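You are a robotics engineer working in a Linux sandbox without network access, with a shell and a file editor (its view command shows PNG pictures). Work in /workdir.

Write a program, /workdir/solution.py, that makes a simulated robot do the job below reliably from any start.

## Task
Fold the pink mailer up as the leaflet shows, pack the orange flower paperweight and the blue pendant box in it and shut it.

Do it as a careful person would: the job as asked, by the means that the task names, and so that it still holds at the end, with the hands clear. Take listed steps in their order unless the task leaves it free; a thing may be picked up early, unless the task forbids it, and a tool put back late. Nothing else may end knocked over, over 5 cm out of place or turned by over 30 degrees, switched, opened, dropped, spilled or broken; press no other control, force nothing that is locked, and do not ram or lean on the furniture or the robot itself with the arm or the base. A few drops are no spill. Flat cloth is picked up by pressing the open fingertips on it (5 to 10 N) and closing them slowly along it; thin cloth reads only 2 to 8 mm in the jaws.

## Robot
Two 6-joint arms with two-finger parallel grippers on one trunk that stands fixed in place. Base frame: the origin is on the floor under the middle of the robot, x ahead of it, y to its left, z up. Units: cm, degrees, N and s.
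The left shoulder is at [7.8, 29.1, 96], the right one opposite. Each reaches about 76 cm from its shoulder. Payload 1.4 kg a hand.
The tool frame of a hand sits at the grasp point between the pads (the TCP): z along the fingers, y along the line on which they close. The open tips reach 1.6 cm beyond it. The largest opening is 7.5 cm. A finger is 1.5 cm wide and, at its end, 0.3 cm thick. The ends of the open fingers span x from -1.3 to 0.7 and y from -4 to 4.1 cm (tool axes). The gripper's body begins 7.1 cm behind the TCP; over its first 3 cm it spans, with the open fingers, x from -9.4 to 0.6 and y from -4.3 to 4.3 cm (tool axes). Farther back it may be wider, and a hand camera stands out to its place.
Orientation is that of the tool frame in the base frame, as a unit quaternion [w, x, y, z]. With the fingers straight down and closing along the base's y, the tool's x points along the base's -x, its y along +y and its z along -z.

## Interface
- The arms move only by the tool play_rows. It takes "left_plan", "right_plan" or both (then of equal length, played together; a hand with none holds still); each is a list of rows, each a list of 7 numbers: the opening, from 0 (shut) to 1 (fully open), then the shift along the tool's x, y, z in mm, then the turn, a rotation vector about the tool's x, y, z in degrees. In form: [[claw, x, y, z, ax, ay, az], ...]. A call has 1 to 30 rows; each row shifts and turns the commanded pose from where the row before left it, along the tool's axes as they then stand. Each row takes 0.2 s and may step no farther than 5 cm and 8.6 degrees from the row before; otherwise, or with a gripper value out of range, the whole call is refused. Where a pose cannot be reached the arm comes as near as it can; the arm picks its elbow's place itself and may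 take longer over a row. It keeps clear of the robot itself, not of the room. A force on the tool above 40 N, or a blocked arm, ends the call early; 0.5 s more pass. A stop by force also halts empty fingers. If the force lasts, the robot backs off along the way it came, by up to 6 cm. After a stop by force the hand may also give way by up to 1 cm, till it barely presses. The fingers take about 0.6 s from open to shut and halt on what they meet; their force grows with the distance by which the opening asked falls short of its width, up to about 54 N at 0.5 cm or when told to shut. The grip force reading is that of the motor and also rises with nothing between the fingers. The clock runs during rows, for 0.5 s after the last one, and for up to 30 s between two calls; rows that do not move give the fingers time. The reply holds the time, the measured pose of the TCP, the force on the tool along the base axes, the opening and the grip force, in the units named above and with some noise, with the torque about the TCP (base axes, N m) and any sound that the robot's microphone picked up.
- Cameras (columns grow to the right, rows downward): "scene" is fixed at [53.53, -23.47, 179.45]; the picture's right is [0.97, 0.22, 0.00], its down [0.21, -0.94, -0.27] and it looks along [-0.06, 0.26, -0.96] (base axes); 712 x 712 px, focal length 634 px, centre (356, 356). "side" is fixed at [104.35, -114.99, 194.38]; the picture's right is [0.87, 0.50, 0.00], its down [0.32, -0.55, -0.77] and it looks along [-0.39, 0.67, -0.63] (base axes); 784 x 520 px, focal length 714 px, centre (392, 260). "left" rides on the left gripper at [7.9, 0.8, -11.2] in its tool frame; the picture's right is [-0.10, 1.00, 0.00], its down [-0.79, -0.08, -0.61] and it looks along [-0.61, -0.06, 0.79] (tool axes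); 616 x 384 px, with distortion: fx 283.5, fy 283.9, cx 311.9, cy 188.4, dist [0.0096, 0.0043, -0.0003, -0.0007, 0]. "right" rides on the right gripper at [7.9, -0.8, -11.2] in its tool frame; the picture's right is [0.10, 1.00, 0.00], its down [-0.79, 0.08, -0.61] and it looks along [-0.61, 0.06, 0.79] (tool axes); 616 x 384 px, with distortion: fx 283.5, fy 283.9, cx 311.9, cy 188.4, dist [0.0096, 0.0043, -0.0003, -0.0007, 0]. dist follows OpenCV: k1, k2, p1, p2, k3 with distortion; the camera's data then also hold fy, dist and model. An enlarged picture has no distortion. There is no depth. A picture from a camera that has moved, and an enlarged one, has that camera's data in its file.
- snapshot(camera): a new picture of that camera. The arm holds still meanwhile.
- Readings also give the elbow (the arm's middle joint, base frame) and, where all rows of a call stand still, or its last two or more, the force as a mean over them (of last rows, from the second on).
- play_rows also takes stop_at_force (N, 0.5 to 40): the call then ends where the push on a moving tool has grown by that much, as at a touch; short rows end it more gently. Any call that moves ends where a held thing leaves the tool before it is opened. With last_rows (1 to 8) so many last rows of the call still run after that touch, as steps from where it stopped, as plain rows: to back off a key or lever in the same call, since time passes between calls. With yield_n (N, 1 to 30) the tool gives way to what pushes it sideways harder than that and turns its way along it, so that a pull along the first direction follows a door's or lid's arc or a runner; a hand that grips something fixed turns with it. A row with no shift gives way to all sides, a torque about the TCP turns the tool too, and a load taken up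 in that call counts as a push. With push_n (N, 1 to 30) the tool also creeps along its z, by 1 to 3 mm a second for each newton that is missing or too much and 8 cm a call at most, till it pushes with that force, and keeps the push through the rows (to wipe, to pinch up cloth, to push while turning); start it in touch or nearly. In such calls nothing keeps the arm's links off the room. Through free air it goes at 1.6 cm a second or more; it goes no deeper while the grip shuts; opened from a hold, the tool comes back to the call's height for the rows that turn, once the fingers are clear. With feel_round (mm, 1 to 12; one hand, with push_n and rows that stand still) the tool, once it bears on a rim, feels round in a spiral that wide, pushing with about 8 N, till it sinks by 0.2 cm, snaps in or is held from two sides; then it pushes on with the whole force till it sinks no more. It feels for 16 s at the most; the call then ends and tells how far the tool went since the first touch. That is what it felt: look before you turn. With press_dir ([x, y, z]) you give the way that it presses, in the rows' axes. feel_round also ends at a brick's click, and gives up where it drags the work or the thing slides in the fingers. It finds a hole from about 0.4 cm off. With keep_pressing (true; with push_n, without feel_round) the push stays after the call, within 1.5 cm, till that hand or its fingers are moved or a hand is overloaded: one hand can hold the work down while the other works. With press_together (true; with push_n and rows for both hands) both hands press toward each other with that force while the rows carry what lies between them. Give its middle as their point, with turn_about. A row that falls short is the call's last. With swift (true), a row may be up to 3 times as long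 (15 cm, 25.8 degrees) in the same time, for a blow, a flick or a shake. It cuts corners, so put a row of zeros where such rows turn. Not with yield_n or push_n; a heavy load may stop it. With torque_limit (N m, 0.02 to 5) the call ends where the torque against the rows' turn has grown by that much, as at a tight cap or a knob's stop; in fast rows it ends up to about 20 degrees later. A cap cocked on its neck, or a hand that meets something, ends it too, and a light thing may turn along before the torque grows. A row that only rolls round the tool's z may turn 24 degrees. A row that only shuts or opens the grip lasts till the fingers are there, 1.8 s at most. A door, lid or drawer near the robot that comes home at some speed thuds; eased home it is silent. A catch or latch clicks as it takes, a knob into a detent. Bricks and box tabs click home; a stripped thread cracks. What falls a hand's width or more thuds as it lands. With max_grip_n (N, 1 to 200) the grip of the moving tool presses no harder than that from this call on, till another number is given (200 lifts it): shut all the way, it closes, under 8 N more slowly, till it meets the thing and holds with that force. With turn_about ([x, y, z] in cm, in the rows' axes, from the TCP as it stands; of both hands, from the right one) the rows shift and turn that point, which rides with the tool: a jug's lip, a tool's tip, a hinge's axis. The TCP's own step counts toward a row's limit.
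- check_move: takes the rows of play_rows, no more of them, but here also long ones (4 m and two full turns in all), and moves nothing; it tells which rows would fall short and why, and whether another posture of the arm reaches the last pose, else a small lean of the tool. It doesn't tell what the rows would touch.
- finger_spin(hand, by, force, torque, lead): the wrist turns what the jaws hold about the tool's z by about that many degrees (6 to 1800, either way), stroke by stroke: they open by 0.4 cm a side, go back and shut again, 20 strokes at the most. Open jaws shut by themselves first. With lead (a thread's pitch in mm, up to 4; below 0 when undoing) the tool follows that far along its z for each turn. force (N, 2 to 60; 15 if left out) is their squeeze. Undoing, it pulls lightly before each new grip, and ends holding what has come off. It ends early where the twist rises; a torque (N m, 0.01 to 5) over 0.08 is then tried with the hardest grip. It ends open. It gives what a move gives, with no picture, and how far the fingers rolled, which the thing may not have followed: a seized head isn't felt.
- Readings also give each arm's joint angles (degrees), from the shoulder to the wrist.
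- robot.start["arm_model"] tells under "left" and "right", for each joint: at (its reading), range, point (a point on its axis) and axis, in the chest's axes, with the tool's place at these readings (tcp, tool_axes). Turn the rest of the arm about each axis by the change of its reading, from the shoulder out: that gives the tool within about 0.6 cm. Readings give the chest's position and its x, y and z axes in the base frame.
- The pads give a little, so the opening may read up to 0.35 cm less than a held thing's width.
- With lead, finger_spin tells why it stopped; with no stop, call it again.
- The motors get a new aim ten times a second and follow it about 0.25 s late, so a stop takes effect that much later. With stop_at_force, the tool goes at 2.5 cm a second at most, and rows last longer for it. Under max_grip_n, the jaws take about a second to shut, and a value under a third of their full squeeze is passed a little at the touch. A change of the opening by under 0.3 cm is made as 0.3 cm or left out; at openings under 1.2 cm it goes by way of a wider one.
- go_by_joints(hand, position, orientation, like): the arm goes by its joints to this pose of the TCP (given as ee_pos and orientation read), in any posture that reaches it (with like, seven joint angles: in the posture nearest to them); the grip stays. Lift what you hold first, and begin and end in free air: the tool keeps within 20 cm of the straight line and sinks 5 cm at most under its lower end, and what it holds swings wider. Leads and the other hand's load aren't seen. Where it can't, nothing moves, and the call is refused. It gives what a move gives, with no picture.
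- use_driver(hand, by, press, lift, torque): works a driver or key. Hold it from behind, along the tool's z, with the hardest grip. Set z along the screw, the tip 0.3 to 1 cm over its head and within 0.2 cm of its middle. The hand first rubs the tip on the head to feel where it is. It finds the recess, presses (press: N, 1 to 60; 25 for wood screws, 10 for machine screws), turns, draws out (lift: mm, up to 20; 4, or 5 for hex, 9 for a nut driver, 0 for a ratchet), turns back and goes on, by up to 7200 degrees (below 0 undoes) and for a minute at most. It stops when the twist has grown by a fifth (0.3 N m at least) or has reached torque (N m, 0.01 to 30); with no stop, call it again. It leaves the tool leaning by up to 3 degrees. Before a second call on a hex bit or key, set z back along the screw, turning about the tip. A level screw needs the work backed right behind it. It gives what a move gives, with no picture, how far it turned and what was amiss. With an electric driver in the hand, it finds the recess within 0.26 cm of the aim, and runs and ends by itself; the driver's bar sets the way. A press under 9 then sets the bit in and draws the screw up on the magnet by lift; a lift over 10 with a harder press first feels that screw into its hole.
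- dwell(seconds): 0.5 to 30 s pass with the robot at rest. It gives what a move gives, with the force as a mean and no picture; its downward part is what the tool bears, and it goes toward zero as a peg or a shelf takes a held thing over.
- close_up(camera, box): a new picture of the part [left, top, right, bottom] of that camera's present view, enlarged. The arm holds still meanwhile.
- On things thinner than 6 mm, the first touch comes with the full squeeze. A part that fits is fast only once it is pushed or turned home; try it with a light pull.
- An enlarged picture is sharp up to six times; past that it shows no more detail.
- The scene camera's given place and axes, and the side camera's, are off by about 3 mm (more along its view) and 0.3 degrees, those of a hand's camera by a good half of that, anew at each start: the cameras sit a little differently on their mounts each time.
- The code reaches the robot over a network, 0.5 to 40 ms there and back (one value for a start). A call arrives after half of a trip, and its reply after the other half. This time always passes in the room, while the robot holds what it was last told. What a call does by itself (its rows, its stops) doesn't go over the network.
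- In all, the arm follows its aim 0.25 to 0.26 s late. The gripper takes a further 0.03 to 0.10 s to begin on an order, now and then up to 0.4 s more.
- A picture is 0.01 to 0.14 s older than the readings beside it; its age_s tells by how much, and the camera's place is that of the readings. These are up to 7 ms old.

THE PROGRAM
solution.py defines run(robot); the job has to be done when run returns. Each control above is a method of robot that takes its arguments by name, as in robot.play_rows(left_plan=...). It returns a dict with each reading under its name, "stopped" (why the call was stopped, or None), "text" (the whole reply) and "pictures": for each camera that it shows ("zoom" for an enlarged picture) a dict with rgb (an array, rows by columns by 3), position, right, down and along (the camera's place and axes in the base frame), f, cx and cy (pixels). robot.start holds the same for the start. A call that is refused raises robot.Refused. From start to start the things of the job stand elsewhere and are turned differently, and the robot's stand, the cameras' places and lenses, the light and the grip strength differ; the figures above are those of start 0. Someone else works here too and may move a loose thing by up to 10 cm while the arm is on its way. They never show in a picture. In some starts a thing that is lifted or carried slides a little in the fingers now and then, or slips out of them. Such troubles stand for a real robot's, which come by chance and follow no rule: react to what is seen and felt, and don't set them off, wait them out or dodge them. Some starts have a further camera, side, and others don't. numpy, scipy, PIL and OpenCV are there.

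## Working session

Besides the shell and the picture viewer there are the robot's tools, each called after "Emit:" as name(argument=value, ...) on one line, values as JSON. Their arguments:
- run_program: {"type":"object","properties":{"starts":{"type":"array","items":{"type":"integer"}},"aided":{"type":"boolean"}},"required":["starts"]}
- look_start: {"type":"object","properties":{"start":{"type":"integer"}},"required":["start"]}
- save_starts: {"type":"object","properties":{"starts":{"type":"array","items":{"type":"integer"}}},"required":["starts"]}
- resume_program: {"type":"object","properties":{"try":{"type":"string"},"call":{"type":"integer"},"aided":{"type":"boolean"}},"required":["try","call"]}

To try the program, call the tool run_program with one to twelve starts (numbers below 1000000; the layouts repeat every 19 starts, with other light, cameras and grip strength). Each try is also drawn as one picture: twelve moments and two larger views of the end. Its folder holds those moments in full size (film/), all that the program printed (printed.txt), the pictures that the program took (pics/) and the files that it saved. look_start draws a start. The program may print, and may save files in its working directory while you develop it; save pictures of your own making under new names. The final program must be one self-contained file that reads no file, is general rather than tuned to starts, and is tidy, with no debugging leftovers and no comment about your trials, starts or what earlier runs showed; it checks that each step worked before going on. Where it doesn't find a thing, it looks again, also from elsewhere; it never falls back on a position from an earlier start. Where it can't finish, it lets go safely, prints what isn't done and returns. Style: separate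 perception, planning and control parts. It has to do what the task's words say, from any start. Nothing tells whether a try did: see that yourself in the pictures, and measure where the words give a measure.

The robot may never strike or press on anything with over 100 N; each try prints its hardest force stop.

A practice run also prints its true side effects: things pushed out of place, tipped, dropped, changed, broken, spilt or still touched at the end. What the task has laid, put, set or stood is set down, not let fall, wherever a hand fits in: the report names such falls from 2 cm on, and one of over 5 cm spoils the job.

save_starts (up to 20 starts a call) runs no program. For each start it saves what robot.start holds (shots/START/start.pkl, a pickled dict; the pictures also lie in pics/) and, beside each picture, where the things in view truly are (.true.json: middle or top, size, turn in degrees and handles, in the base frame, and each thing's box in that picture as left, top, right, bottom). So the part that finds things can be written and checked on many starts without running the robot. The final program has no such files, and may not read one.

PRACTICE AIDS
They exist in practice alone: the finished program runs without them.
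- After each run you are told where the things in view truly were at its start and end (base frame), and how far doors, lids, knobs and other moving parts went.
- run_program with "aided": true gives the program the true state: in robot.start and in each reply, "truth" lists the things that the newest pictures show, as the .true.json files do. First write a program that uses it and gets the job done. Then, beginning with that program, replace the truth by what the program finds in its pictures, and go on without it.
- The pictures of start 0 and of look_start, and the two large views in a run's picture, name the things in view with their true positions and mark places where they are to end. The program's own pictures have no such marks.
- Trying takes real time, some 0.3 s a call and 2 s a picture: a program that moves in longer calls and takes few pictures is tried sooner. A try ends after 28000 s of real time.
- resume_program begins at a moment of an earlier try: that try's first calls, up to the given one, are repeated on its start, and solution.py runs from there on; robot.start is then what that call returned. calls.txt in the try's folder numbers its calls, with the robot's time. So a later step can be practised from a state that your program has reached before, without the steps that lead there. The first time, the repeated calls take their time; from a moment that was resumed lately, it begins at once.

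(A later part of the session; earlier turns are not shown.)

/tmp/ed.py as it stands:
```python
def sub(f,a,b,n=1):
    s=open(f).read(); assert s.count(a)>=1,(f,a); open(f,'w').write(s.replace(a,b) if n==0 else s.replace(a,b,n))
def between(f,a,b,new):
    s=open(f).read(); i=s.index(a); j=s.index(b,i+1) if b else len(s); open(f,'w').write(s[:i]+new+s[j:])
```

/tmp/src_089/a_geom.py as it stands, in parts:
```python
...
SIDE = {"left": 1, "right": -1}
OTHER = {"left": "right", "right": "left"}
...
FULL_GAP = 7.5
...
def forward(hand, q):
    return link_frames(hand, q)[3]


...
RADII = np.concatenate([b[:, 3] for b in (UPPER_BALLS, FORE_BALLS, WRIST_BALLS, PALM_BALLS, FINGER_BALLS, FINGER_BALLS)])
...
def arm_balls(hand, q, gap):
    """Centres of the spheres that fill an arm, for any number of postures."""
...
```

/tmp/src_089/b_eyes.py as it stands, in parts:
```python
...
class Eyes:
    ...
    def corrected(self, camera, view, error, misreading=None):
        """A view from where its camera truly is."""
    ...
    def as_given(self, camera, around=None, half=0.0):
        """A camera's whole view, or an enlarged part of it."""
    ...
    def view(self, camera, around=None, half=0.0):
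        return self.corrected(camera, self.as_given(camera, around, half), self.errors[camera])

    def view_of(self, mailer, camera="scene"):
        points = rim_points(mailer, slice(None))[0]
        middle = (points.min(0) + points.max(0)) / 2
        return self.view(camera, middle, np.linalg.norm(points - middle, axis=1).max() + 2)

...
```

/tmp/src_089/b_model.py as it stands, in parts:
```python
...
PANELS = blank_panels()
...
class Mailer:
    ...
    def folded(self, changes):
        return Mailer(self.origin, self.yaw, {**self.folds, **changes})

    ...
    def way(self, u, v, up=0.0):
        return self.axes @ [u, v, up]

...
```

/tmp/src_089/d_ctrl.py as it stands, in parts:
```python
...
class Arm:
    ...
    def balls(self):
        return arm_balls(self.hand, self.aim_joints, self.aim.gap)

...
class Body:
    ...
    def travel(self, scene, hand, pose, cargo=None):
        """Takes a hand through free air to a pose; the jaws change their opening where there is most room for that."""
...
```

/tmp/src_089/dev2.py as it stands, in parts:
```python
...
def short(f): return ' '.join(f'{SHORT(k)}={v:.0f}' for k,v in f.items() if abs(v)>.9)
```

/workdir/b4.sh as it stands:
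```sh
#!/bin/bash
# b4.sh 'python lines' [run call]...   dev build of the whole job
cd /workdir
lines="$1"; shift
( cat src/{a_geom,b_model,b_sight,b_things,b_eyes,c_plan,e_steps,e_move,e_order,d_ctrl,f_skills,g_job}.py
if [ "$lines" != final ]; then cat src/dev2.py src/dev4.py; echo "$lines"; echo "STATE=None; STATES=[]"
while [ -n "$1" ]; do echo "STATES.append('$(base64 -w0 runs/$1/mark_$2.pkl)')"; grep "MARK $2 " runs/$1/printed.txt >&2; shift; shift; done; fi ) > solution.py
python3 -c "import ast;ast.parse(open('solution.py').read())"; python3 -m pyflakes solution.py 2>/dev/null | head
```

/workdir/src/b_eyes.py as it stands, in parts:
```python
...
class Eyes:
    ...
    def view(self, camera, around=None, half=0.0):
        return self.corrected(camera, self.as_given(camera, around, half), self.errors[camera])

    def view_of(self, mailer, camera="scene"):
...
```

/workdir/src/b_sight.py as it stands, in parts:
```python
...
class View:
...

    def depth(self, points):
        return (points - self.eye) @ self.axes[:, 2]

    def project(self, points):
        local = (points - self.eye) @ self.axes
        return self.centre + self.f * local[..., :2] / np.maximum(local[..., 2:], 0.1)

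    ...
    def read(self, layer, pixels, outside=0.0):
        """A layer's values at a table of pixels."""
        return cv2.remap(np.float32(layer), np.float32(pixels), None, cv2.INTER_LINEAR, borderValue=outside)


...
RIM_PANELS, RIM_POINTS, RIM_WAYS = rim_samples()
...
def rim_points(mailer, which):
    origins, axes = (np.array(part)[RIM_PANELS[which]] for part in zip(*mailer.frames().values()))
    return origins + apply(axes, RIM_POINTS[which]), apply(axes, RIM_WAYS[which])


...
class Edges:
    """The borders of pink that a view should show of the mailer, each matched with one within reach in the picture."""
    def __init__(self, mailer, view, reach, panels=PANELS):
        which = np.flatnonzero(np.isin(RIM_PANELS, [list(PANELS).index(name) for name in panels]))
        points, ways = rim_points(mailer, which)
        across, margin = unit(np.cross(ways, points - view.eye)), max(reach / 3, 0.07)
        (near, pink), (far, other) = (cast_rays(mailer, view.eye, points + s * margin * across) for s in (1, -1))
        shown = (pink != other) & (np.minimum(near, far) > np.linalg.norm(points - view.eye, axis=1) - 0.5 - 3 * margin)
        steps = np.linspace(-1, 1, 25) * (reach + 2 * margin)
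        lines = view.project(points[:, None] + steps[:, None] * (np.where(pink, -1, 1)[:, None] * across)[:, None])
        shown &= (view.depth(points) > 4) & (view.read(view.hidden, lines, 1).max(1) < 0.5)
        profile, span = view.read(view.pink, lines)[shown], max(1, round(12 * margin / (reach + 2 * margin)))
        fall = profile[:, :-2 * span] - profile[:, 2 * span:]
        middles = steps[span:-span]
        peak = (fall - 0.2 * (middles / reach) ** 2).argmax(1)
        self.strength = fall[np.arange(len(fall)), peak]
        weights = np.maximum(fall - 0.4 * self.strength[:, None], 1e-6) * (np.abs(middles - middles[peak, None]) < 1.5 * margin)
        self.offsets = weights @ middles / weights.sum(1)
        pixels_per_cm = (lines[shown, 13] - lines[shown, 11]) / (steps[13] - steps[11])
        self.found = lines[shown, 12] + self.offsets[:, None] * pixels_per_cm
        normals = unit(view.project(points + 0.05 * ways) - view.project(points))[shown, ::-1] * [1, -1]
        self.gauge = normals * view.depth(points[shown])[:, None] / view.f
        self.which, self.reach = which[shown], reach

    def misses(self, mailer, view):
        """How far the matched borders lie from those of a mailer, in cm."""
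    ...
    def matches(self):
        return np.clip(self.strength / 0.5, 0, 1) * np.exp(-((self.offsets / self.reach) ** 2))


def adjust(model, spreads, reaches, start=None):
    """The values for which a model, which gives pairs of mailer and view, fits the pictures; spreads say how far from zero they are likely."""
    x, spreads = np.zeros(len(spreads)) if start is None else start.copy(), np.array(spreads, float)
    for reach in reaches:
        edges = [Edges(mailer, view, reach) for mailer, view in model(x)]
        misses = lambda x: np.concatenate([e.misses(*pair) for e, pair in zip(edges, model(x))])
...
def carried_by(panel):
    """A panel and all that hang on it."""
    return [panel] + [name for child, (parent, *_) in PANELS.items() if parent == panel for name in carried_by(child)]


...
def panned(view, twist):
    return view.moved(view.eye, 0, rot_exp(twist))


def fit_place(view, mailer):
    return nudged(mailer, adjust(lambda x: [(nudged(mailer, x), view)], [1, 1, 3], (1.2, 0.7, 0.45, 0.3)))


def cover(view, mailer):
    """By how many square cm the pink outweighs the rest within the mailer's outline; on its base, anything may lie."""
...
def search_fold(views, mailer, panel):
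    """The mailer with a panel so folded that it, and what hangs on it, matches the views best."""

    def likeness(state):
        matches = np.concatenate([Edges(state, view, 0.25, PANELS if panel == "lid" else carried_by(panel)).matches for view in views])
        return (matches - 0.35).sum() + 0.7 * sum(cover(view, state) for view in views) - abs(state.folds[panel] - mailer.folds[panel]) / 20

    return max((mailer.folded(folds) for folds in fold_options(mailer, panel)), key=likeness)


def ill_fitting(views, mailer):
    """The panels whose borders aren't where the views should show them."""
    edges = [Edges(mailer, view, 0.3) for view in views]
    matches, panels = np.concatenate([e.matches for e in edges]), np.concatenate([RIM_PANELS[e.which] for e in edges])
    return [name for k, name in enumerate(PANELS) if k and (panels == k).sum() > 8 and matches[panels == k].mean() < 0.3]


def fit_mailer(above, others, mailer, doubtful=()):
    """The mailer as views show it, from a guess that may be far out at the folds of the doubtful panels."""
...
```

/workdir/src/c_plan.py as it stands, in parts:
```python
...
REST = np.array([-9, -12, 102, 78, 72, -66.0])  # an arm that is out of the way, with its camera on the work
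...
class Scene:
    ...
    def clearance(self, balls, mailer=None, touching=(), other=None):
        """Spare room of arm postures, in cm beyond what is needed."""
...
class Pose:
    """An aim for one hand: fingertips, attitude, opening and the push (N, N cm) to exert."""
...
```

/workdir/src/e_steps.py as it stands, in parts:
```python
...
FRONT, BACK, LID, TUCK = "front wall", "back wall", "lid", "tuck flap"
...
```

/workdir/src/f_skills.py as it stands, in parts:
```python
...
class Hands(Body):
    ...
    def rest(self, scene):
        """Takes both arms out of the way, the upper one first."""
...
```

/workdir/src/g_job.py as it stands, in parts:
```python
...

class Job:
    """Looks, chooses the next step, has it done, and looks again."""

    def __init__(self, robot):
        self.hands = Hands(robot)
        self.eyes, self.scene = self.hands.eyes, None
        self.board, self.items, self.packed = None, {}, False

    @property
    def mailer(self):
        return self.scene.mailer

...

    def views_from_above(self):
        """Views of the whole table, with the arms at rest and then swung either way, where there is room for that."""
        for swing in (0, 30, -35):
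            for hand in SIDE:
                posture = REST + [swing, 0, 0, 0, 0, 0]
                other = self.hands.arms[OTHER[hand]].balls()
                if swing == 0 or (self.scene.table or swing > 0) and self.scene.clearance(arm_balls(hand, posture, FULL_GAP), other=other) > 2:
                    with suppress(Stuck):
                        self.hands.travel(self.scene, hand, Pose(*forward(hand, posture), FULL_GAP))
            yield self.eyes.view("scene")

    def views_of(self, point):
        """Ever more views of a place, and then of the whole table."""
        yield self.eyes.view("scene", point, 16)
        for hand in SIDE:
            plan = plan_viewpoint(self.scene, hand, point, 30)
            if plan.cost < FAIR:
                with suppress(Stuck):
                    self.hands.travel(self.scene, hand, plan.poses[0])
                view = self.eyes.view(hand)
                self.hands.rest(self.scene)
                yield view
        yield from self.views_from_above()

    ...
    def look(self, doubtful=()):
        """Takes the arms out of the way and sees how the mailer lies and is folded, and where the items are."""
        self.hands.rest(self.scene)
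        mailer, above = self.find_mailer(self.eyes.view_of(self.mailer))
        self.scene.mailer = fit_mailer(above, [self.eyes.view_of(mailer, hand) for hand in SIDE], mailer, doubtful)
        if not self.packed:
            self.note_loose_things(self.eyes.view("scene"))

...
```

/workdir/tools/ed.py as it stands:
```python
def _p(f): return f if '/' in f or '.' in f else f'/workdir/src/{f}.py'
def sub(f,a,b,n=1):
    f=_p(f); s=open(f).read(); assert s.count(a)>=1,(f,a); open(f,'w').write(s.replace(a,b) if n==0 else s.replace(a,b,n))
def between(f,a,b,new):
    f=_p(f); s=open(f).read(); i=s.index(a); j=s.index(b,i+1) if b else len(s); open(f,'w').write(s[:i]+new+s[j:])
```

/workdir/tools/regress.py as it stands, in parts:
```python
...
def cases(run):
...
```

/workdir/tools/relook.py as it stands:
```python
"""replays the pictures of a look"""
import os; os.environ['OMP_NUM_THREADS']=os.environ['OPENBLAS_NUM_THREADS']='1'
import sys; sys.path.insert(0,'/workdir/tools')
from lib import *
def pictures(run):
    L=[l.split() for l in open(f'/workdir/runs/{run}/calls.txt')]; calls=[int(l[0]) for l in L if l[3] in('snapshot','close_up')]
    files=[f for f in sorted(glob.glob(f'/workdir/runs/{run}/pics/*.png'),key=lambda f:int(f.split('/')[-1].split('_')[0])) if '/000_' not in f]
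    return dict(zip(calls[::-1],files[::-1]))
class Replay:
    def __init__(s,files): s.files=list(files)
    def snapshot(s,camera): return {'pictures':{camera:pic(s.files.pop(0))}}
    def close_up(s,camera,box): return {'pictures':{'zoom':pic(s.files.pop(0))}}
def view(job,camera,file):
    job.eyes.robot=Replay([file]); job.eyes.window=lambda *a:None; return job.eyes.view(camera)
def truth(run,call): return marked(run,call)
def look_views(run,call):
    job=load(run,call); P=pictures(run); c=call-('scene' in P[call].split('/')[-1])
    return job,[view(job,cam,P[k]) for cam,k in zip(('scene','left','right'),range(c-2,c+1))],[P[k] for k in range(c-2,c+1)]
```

View /workdir/pics/m.png

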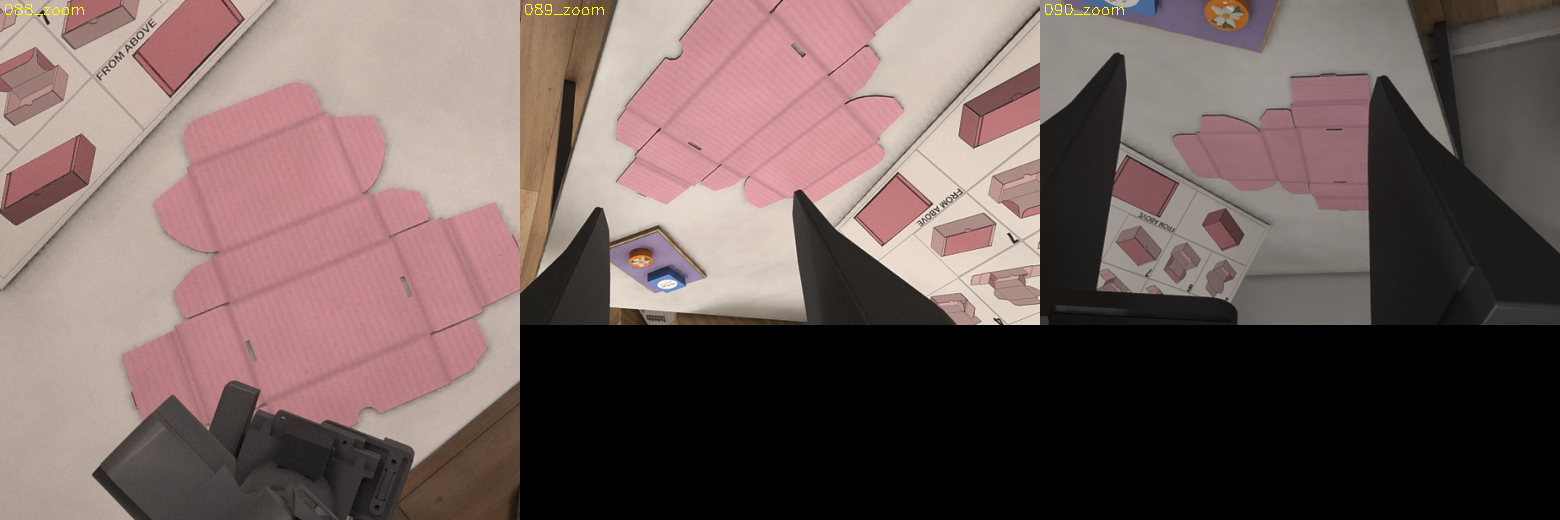

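```bash
cd /workdir; sed -n 1,60p tools/lib.py | cut -c1-260; ./py 400 <<'EOF'
from regress import *
def show(V,m,name,size=600):
    out=[]
    for v in V:
        im=np.clip(np.stack([v.blue,v.green,v.red],-1)*200,0,255).astype(np.uint8).copy(); im[v.hidden>.5]=(im[v.hidden>.5]*.5+[100,60,0]).astype(np.uint8)
        e=Edges(m,v,.3); P=v.project(rim_points(m,e.which)[0])
        for p,q in zip(P,e.matches): cv2.circle(im,tuple(np.int32(p)),2,(0,255,0) if q>.3 else (0,0,255),-1)
        k=size/max(im.shape[:2]); im=cv2.resize(im,None,fx=k,fy=k); c=np.zeros((size,size,3),np.uint8); c[:im.shape[0],:im.shape[1]]=im; out.append(c)
    return np.hstack(out)
C=cases('089_start45'); run,c,g,d=C[2]; job,V,F=look_views(run,c); g=g.folded({'left outer wall':0}); a=show(V,fit_place(V[0],g),'')
run,c,g,d=[x for x in cases('089_start41') if x[1]==672][0]; job,V,F=look_views(run,c); t=truth(run,c); m=fit_place(V[0],g.folded(t.folds)); b=show(V,m,'')
cv2.imwrite('/workdir/pics/m.png',np.vstack([a,b]))
EOF
```

```text
"""from lib import * : library without the experiment"""
import sys,types,json,pickle,glob,os,time,re
mod=types.ModuleType('sol'); sys.modules['sol']=mod; G=mod.__dict__
for f in 'a_geom b_model b_sight b_things b_eyes c_plan e_steps e_move e_order d_ctrl f_skills g_job dev2'.split():
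    p=f'/workdir/src/{f}.py'
    if os.path.exists(p): exec(compile(open(p).read(),p,'exec'),G)
globals().update({k:v for k,v in G.items() if not k.startswith('__')})
def pic(path):
    d=json.load(open(path[:-4]+'.json')); d['rgb']=cv2.imread(path)[...,::-1].copy(); return d
def draw(path,view,m,size=712):
    im=cv2.imread(path); k=size/im.shape[1]; im=cv2.resize(im,None,fx=k,fy=k); e=Edges(m,view,.3)
    for p,w in zip(view.project(rim_points(m,e.which)[0]),e.matches): cv2.circle(im,tuple(np.int32(np.round(p*k*4))),4,(0,255,0) if w>.5 else (255,0,0),-1,cv2.LINE_AA,2)
    return im
def sheet(ims,cols,out='/workdir/pics/m.png'):
    H=max(i.shape[0] for i in ims);W=max(i.shape[1] for i in ims); o=np.zeros((H*((len(ims)-1)//cols+1),W*cols,3),np.uint8)
    for k,i in enumerate(ims): o[k//cols*H:,k%cols*W:][:i.shape[0],:i.shape[1]]=i
    cv2.imwrite(out,o)
def marked(run,name):
    n,T,_=pickle.loads(zlib.decompress(open(f'/workdir/runs/{run}/mark_{name}.pkl','rb').read())); m=T['pink mailer']
    return Mailer(m['centre'],m['yaw'],{k:t['now'] for k,t in T.items() if 'now' in t})
G['DevJob']=Job
def load(run,call):
    n,T,d=pickle.loads(zlib.decompress(open(f'/workdir/runs/{run}/mark_{call}.pkl','rb').read())); return G['_load'](d,None)
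def marks(run): return sorted(int(re.findall(r'mark_(\d+)',f)[0]) for f in glob.glob(f'/workdir/runs/{run}/mark_*'))
```

View /workdir/pics/m.png

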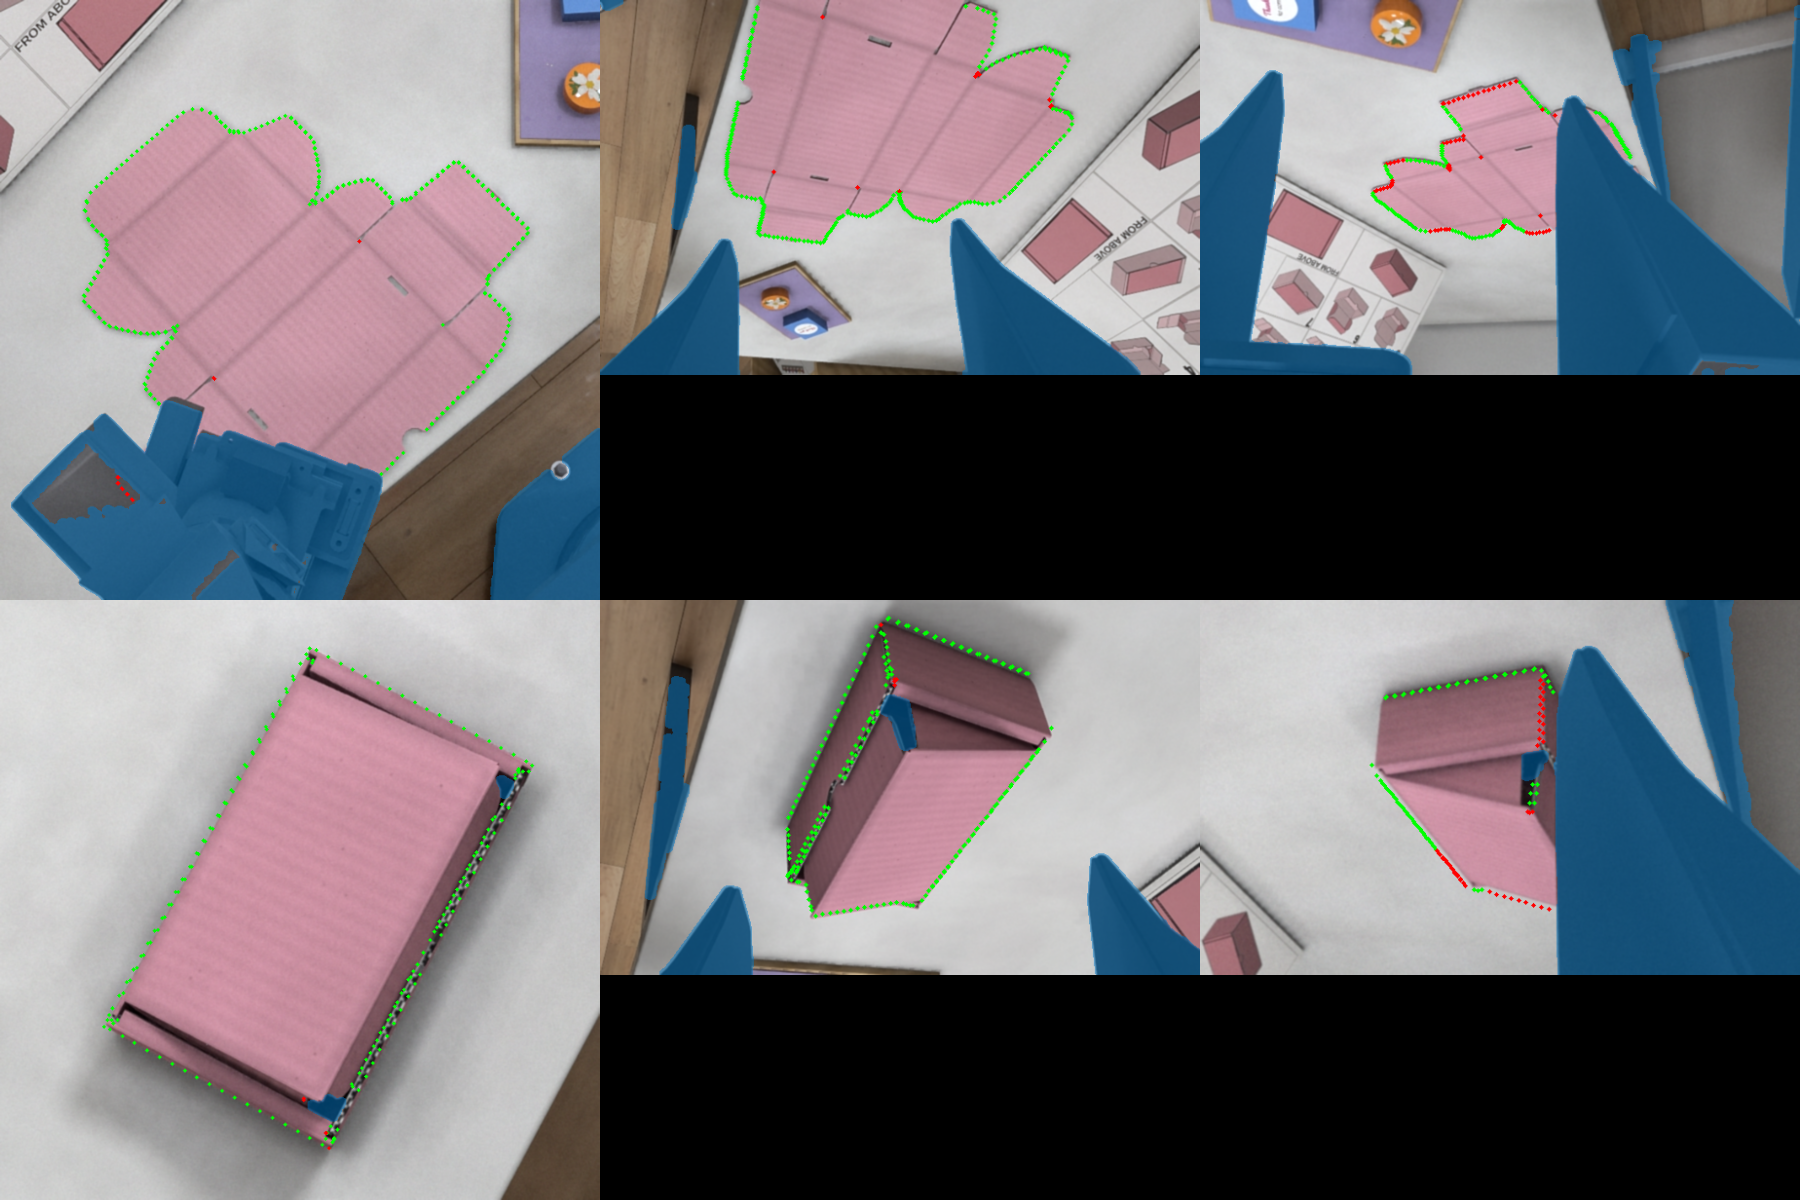

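```bash
cd /workdir; ./py 400 <<'EOF'
from regress import *
run,c,g,d=[x for x in cases('089_start41') if x[1]==672][0]; job,V,F=look_views(run,c); t=truth(run,c); print(d,short(g.folds))
m=fit_place(V[0],g); O=[panned(v,adjust(lambda x:[(m,panned(v,x))],[.5]*3,(.8,.5,.3))) for v in V[1:]]; views=[V[0],*O]
for L,TF in((60,107),(64,104),(66,103),(68,102),(68,88),(70,101),(72,100),(80,95),(86,90),(90,88),(92,88)):
    s=m.folded({LID:L,TUCK:TF}); E=[Edges(s,v,.25).matches for v in views]; print(L,TF,[(len(e),round((e-.35).sum(),1)) for e in E],[round(cover(v,s),1) for v in views], round(sum((e-.35).sum() for e in E)+.7*sum(cover(v,s) for v in views),1))
s=search_fold(views,m,LID); print(short(s.folds))
EOF
```

```text
['lid', 'tuck flap', 'left lid wing', 'right lid wing'] FW=91 BW=92 L=91 TF=88 RFE=100 RBE=89 ROW=90 RWT=53 RIW=100 RLW=90 LFE=92 LBE=91 LOW=89 LWT=73 LIW=103 LLW=90
60 107 [(203, np.float64(105.0)), (217, np.float64(103.5)), (138, np.float64(56.1))] [np.float64(188.6), np.float64(214.1), np.float64(141.2)] 645.2
64 104 [(181, np.float64(91.8)), (215, np.float64(110.0)), (134, np.float64(62.1))] [np.float64(188.3), np.float64(215.5), np.float64(143.1)] 646.7
66 103 [(180, np.float64(94.2)), (193, np.float64(108.0)), (132, np.float64(65.0))] [np.float64(187.1), np.float64(216.2), np.float64(143.8)] 650.2
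68 102 [(133, np.float64(77.8)), (189, np.float64(104.1)), (129, np.float64(66.8))] [np.float64(185.8), np.float64(214.8), np.float64(143.1)] 629.2
68 88 [(132, np.float64(53.5)), (160, np.float64(86.9)), (130, np.float64(63.8))] [np.float64(175.8), np.float64(214.5), np.float64(143.3)] 577.7
70 101 [(131, np.float64(76.4)), (189, np.float64(98.1)), (125, np.float64(62.8))] [np.float64(185.6), np.float64(213.7), np.float64(142.4)] 616.4
72 100 [(132, np.float64(77.6)), (189, np.float64(95.5)), (121, np.float64(60.3))] [np.float64(185.5), np.float64(212.8), np.float64(141.5)] 611.2
80 95 [(129, np.float64(76.1)), (189, np.float64(89.9)), (116, np.float64(59.4))] [np.float64(185.4), np.float64(209.7), np.float64(138.6)] 599.0
86 90 [(131, np.float64(67.6)), (175, np.float64(79.5)), (116, np.float64(59.3))] [np.float64(185.4), np.float64(209.3), np.float64(138.2)] 579.4
90 88 [(247, np.float64(144.2)), (259, np.float64(126.4)), (116, np.float64(59.2))] [np.float64(185.4), np.float64(209.3), np.float64(138.2)] 702.8
92 88 [(199, np.float64(120.1)), (237, np.float64(113.6)), (117, np.float64(59.6))] [np.float64(186.9), np.float64(209.3), np.float64(138.2)] 667.4
FW=91 BW=92 L=90 TF=88 RFE=100 RBE=89 ROW=90 RWT=53 RIW=100 RLW=90 LFE=92 LBE=91 LOW=89 LWT=73 LIW=103 LLW=90
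```

```bash
cd /workdir; ./py 60 <<'EOF'
from ed import *
sub('b_sight','''    def depth(self, points):''','''    def hide(self, centres, radii):
        """Marks what balls cover."""
        for pixel, depth, radius in zip(self.project(centres), self.depth(centres), radii):
            if depth > 10:
                cv2.circle(self.hidden, np.int32(pixel), int(radius * self.f / depth), 1, -1)

    def depth(self, points):''')
sub('b_sight','''        self.which, self.reach = which[shown], reach
''','''        self.which, self.reach = which[shown], reach
        self.cells = np.round(lines[shown, 12] * view.depth(mailer.origin) / view.f / 0.7) @ [1, 1000]
''')
sub('b_sight','''        return np.clip(self.strength / 0.5, 0, 1) * np.exp(-((self.offsets / self.reach) ** 2))
''','''        return np.clip(self.strength / 0.5, 0, 1) * np.exp(-((self.offsets / self.reach) ** 2))

    @property
    def support(self):
        """The borders that the picture bears out, less those that it doesn't; those that coincide in it count once."""
        _, cell, counts = np.unique(self.cells, return_inverse=True, return_counts=True)
        return ((self.matches - 0.4) / counts[cell]).sum()
''')
between('b_sight','    def likeness(state):','    return max((mailer.folded','''    def likeness(state):
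        support = sum(Edges(state, view, 0.25, PANELS if panel == "lid" else carried_by(panel)).support + 0.6 * cover(view, state) for view in views)
        return support - sum(abs(state.folds[name] - mailer.folds[name]) for name in PANELS) / 30

''')
sub('b_sight','''def ill_fitting(''','''def is_covered(view, mailer, panel):
    points = rim_points(mailer, RIM_PANELS == list(PANELS).index(panel))[0]
    return view.read(view.hidden, view.project(points[None]), 1).mean() > 0.5


def ill_fitting(''')
sub('b_eyes','''        return self.corrected(camera, self.as_given(camera, around, half), self.errors[camera])
''','''        view = self.corrected(camera, self.as_given(camera, around, half), self.errors[camera])
        for hand in set(SIDE) - {camera}:
            view.hide(self.arms[hand].balls(), RADII + 0.3)
        return view
''')
between('g_job','    def views_from_above(','    def views_of(','''    def swing_arms(self, angle):
        """Swings the resting arms about their shoulders, those that have room for it."""
        posture = REST + [angle, 0, 0, 0, 0, 0]
        for hand in SIDE:
            room = self.scene.clearance(arm_balls(hand, posture, FULL_GAP), other=self.hands.arms[OTHER[hand]].balls())
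            if angle == 0 or room > 2 and (self.scene.table or angle > 0):
                with suppress(Stuck):
                    self.hands.travel(self.scene, hand, Pose(*forward(hand, posture), FULL_GAP))

    def views_from_above(self):
        """Views of the whole table, with the arms at rest and then swung either way."""
        for angle in (0, *SWINGS):
            self.swing_arms(angle)
            yield self.eyes.view("scene")

''')
sub('g_job','''        self.scene.mailer = fit_mailer(above, [self.eyes.view_of(mailer, hand) for hand in SIDE], mailer, doubtful)
''','''        others = [self.eyes.view_of(mailer, hand) for hand in SIDE]
        for angle in SWINGS:
            if any(all(is_covered(view, mailer, panel) for view in (above, *others[2:])) for panel in doubtful):
                self.swing_arms(angle)
                others.append(self.eyes.view_of(mailer))
        self.hands.rest(self.scene)
        self.scene.mailer = fit_mailer(above, others, mailer, doubtful)
''')
sub('g_job','''

class Job:''','''
SWINGS = (-25, 30)  # outward and inward


class Job:''')
EOF
head -8 src/g_job.py; ./py 400 <<'EOF'
from regress import *
print(forward('left',REST)[0],[forward('left',REST+[a,0,0,0,0,0])[0] for a in SWINGS])
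run,c,g,d=[x for x in cases('089_start41') if x[1]==672][0]; job,V,F=look_views(run,c); t=truth(run,c)
m=fit_place(V[0],g); O=[panned(v,adjust(lambda x:[(m,panned(v,x))],[.5]*3,(.8,.5,.3))) for v in V[1:]]; views=[V[0],*O]
for L,TF in((60,107),(64,104),(66,103),(68,102),(68,88),(70,101),(72,100),(80,95),(86,90),(90,88),(92,88)):
    s=m.folded({LID:L,TUCK:TF}); E=[Edges(s,v,.25).support for v in views]; print(L,TF,np.round(E,1),np.round([cover(v,s) for v in views],1), round(sum(E)+.6*sum(cover(v,s) for v in views),1))
print(short(fit_mailer(V[0],V[1:],g,d).folds))
run,c,g,d=cases('089_start45')[2]; job,V,F=look_views(run,c); g=g.folded({'left outer wall':0}); print(short(fit_mailer(V[0],V[1:],g,d).folds),[p for p in PANELS if is_covered(V[0],g,p)])
v=V[0]; im=np.clip(np.stack([v.blue,v.green,v.red],-1)*200,0,255).astype(np.uint8).copy(); im[v.hidden>.5]=(im[v.hidden>.5]*.5+[100,60,0]).astype(np.uint8); cv2.imwrite('/workdir/pics/m.png',im)
EOF
```

```text
# ============================================================================ the job

SWINGS = (-25, 30)  # outward and inward


class Job:
[ 30.69  31.99 102.07] [array([ 27.53,  42.24, 102.07]), array([ 28.38,  19.38, 102.07])]
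60 107 [49.5 50.4 18.6] [188.6 214.1 141.2] 444.8
64 104 [44.  51.8 22.3] [188.3 215.5 143.1] 446.2
66 103 [45.  56.6 24. ] [187.1 216.2 143.8] 453.9
68 102 [45.5 55.2 25.3] [185.8 214.8 143.1] 452.2
68 88 [25.3 45.1 23.4] [175.8 214.5 143.3] 414.0
70 101 [45.  50.5 22. ] [185.6 213.7 142.4] 442.4
72 100 [45.6 48.4 20.5] [185.5 212.8 141.5] 438.4
80 95 [45.4 48.5 20.5] [185.4 209.7 138.6] 434.6
86 90 [37.4 39.6 20.6] [185.4 209.3 138.2] 417.4
90 88 [51.4 53.6 20.6] [185.4 209.3 138.2] 445.3
92 88 [52.3 52.5 20.5] [186.9 209.3 138.2] 445.9
FW=91 BW=91 L=68 TF=99 RFE=100 RBE=89 ROW=90 RWT=52 RIW=100 RLW=76 LFE=92 LBE=91 LOW=89 LWT=73 LIW=103 LLW=74
FW=-3 TF=-2 RFE=2 RWT=-1 RLW=-1 LBE=4 LLW=-3 ['left front ear', 'left outer wall', 'left wall top', 'left inner wall']
```

View /workdir/pics/m.png

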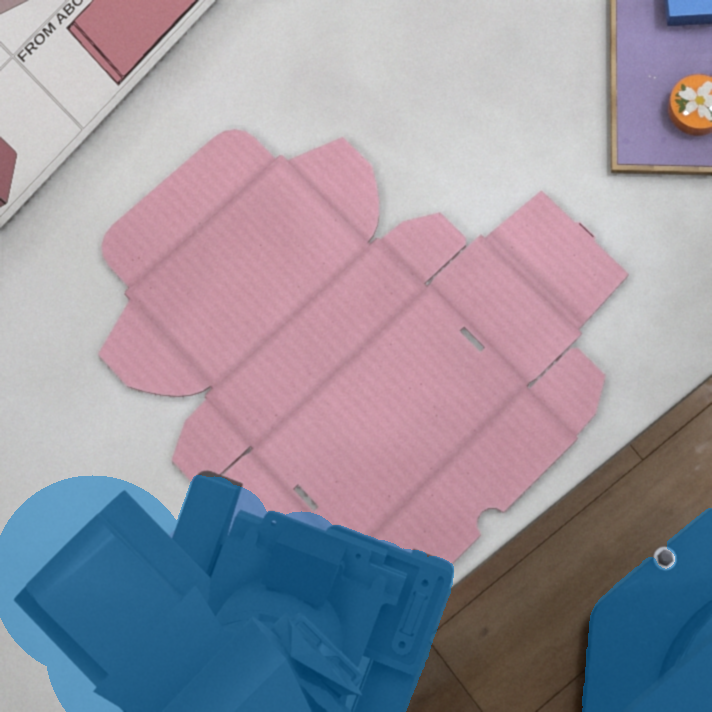

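```bash
cd /workdir; ./py 60 <<'EOF'
from ed import *
between('e_steps','    if start < 60 or start + mailer.folds[TUCK] < 158:','    for angle, lean, gap, above, force in stroke','''    if start < 77:
        tucking = (50, 0, 7.4, 2), (50, 0, 5.5, 2), (51, 0, 4.3, 3), (52, 1, 3.3, 3), (64, 10, 3.4, 4), (77, 15, 3.6, 5)
        least_lean, least_gap = np.interp(start, (52, 64, 77), (0, 10, 15)), np.interp(start, (52, 77), (3.3, 3.6))
        stroke += [(angle, max(lean, least_lean), max(gap, least_gap), 0, force) for angle, lean, gap, force in tucking]
''')
EOF
(timeout 3400 python3 tools/regress.py 089_start40 089_start42 089_start43 089_start44 089_start48 089_start38 089_start41 > /tmp/regress2.txt 2>&1 &); ./b4.sh 'UNTIL=0' && python3 tools/off2.py 9 2>&1 | grep -v '^$' | tail -2 | cut -c1-200; timeout 500 python3 tools/dry.py 9 2>&1 | tail -30 | cut -c1-200; ./b4.sh ''; rm -rf /tmp/src_094; cp -r src /tmp/src_094
```

```text
MARK 58  stage 0 t 0.0 real 32
cpu 31.6
```

```bash
cd /workdir; cat tools/dry.py | cut -c1-240; (timeout 560 python3 -u tools/dry.py 9 2>&1 | tail -30 | cut -c1-300); cat /tmp/regress2.txt
```

```text
"""planning-only run: dry.py layouts..."""
import os; os.environ['OMP_NUM_THREADS']=os.environ['OPENBLAS_NUM_THREADS']='1'
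import sys; sys.path.insert(0,'/workdir/tools')
from lib import *
import io,contextlib,traceback
L=pickle.load(open('/workdir/pics/layouts.pkl','rb'))
src=open('/workdir/tools/off2.py').read(); exec(src[src.index('from scipy'):src.index('if __name__')])
def scene_of(s):
    o,yaw,b,leaf,(corner,axes),items=L[s]; lb=Block((0,0,0),(1,1,1)); lb.__dict__.update(leaf)
    sc=Scene(Mailer(o,yaw),dict(leaflet=lb,wall=Block((-TABLE_WIDTH-30,-10,0),(-TABLE_WIDTH,80,120),corner,axes),board=Thing('board',*b).block()),Block((-TABLE_WIDTH,0,-99),(0,60,99),corner,axes))
    its={k:Thing(k,*v) for k,v in items.items()}; sc.things.update({k:v.block() for k,v in its.items()}); return sc,Thing('board',*b),its
class Dry(Job):
    def get_ready(s): s.scene,s.board,s.items=scene_of(s.n); s.eyes.in_place=lambda m:True; s.hands.rest(s.scene)
    def look(s,doubtful=()):
        s.hands.rest(s.scene)
        if not s.packed:
            for i in s.items.values(): s.note_item(i)
        if any(np.abs(a.aim_joints-REST).max()>1 for a in s.hands.arms.values()): print('   NOT AT REST')
    def locate(s,name,near): return s.items[name]
    def move_mailer(s,goal):
        a=s.mailer; Job.move_mailer(s,goal); print('   moved',a.place,'->',s.mailer.place,'goal',goal)
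        for k,i in s.items.items():
            if np.linalg.norm(i.foot-a.origin)<6 and not s.packed: s.note_item(Thing(k,s.mailer.at(*((i.foot-a.origin)@a.axes)),i.yaw+s.mailer.yaw-a.yaw))
    def attempt(s,step,e=False):
        s.name=step.name; Job.attempt(s,step,e)
        if 'a back ear' in step.name: s.scene.mailer=s.mailer.folded({k:16*(np.sign((s.last.foot-s.mailer.origin)@s.mailer.way(1,0))==outward(k)) for k in BACK_EARS})
    def make_room(s,planner,fav,e=False):
        t=time.process_time()
        try: p=Job.make_room(s,planner,fav,e)
        except Stuck: pickle.dump((s.mailer.place,s.mailer.folds),open(f'/tmp/stuck_{s.n}.pkl','wb')); raise KeyError('cannot '+s.name)
        s.last=p; print(' ',getattr(getattr(p,'item',0),'name',s.name),p.hand,round(p.cost),'!!' if p.cost>FAIR else '','cpu %.0f'%(time.process_time()-t)); return p
def one(n):
    out=open(f'/tmp/dry_{n}.txt','w',buffering=1)
    with contextlib.redirect_stdout(out):
        t=time.process_time(); r=Fake(n); job=Dry(r); job.n=n; job.name=''; H=job.hands
        read=Arm.read
        def carry(scene,plan,level):
            above,take,over,put=plan.poses; hand=plan.hand; H.travel(scene,hand,above); H.arms[hand].gap=5; H.travel(plan.others,hand,over.but(gap=0),plan.cargo); H.set_down(hand,put)
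            T=put.R@take.R.T@plan.item.axes; job.note_item(Thing(plan.item.name,plan.foot,np.degrees(np.arctan2(T[1,0],T[0,0])))); print('   carried to',plan.foot,'lean',angle_between(-take.R[:,2],Z).round())
        H.carry=carry
        po=H.pull_out
        def pull_out(sc,p): po(sc,p); job.scene.mailer=job.mailer.put(p.end); print('   pulled to',p.end)
        H.pull_out=pull_out
        fs=H.fold_side
        def fold_side(sc,p): fs(sc,p); H.locked.add(p.hand)
        H.fold_side=fold_side; H.push_along=lambda hand,poses,*a:H.move(hand,poses); H.steer=lambda hand,poses,*a,**k:H.move(hand,poses)
        for name,stage in job.stages():
            if 'pack' in name and os.environ.get('NOPACK'): job.packed=True; [job.scene.things.pop(k) for k in SEATS]; continue
            try: stage()
            except Stuck as e: print('STUCK',name,e); break
            except KeyError as e: print('CANNOT',name,e); continue
            except Exception: traceback.print_exc(file=out); break
        print('END',n,'cpu %.0f'%(time.process_time()-t))
if __name__=='__main__':
    import multiprocessing as mp
    with mp.Pool(2) as p: p.map(one,[int(a) for a in sys.argv[1:]] or range(19),1)
```

```bash
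cd /workdir; cat /tmp/dry_9.txt | cut -c1-160; cat /tmp/regress2.txt
```

```text
  raise the edge of the front wall left 15  cpu 0
  fold up the front wall right 21  cpu 6
  raise the edge of a back ear left 28  cpu 2
  fold up the back wall left 28  cpu 0
  raise the edge of the left inner wall left 3  cpu 0
  raise the edge of the right inner wall left 3  cpu 0
  fold in the left front ear left 9  cpu 2
  fold in the right front ear right 8  cpu 2
  fold in the right back ear right 14  cpu 2
  fold in the left back ear left 8  cpu 2
  roll in the right side right 24  cpu 0
  roll in the left side left 27  cpu 0
  orange flower paperweight left 18  cpu 1
   carried to [42.4  18.19 74.3 ] lean 48.0
  blue pendant box right 25  cpu 5
   carried to [45.  0. 74.] lean 36.0
  blue pendant box left 10  cpu 0
   carried to [41.93 24.37 74.3 ] lean 32.0
  bend the left lid wing left 13  cpu 0
  fold in the left lid wing left 7  cpu 0
   moved [ 41.85  21.46 -85.66] -> [ 44.  12. -80.] goal [ 44  12 -80]
  bend the right lid wing right 22  cpu 1
  fold in the right lid wing right 21  cpu 0
  bend the tuck flap right 21  cpu 0
  fold in the tuck flap left 6  cpu 0
  shut the lid left 0  cpu 0
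END 9 cpu 36
```

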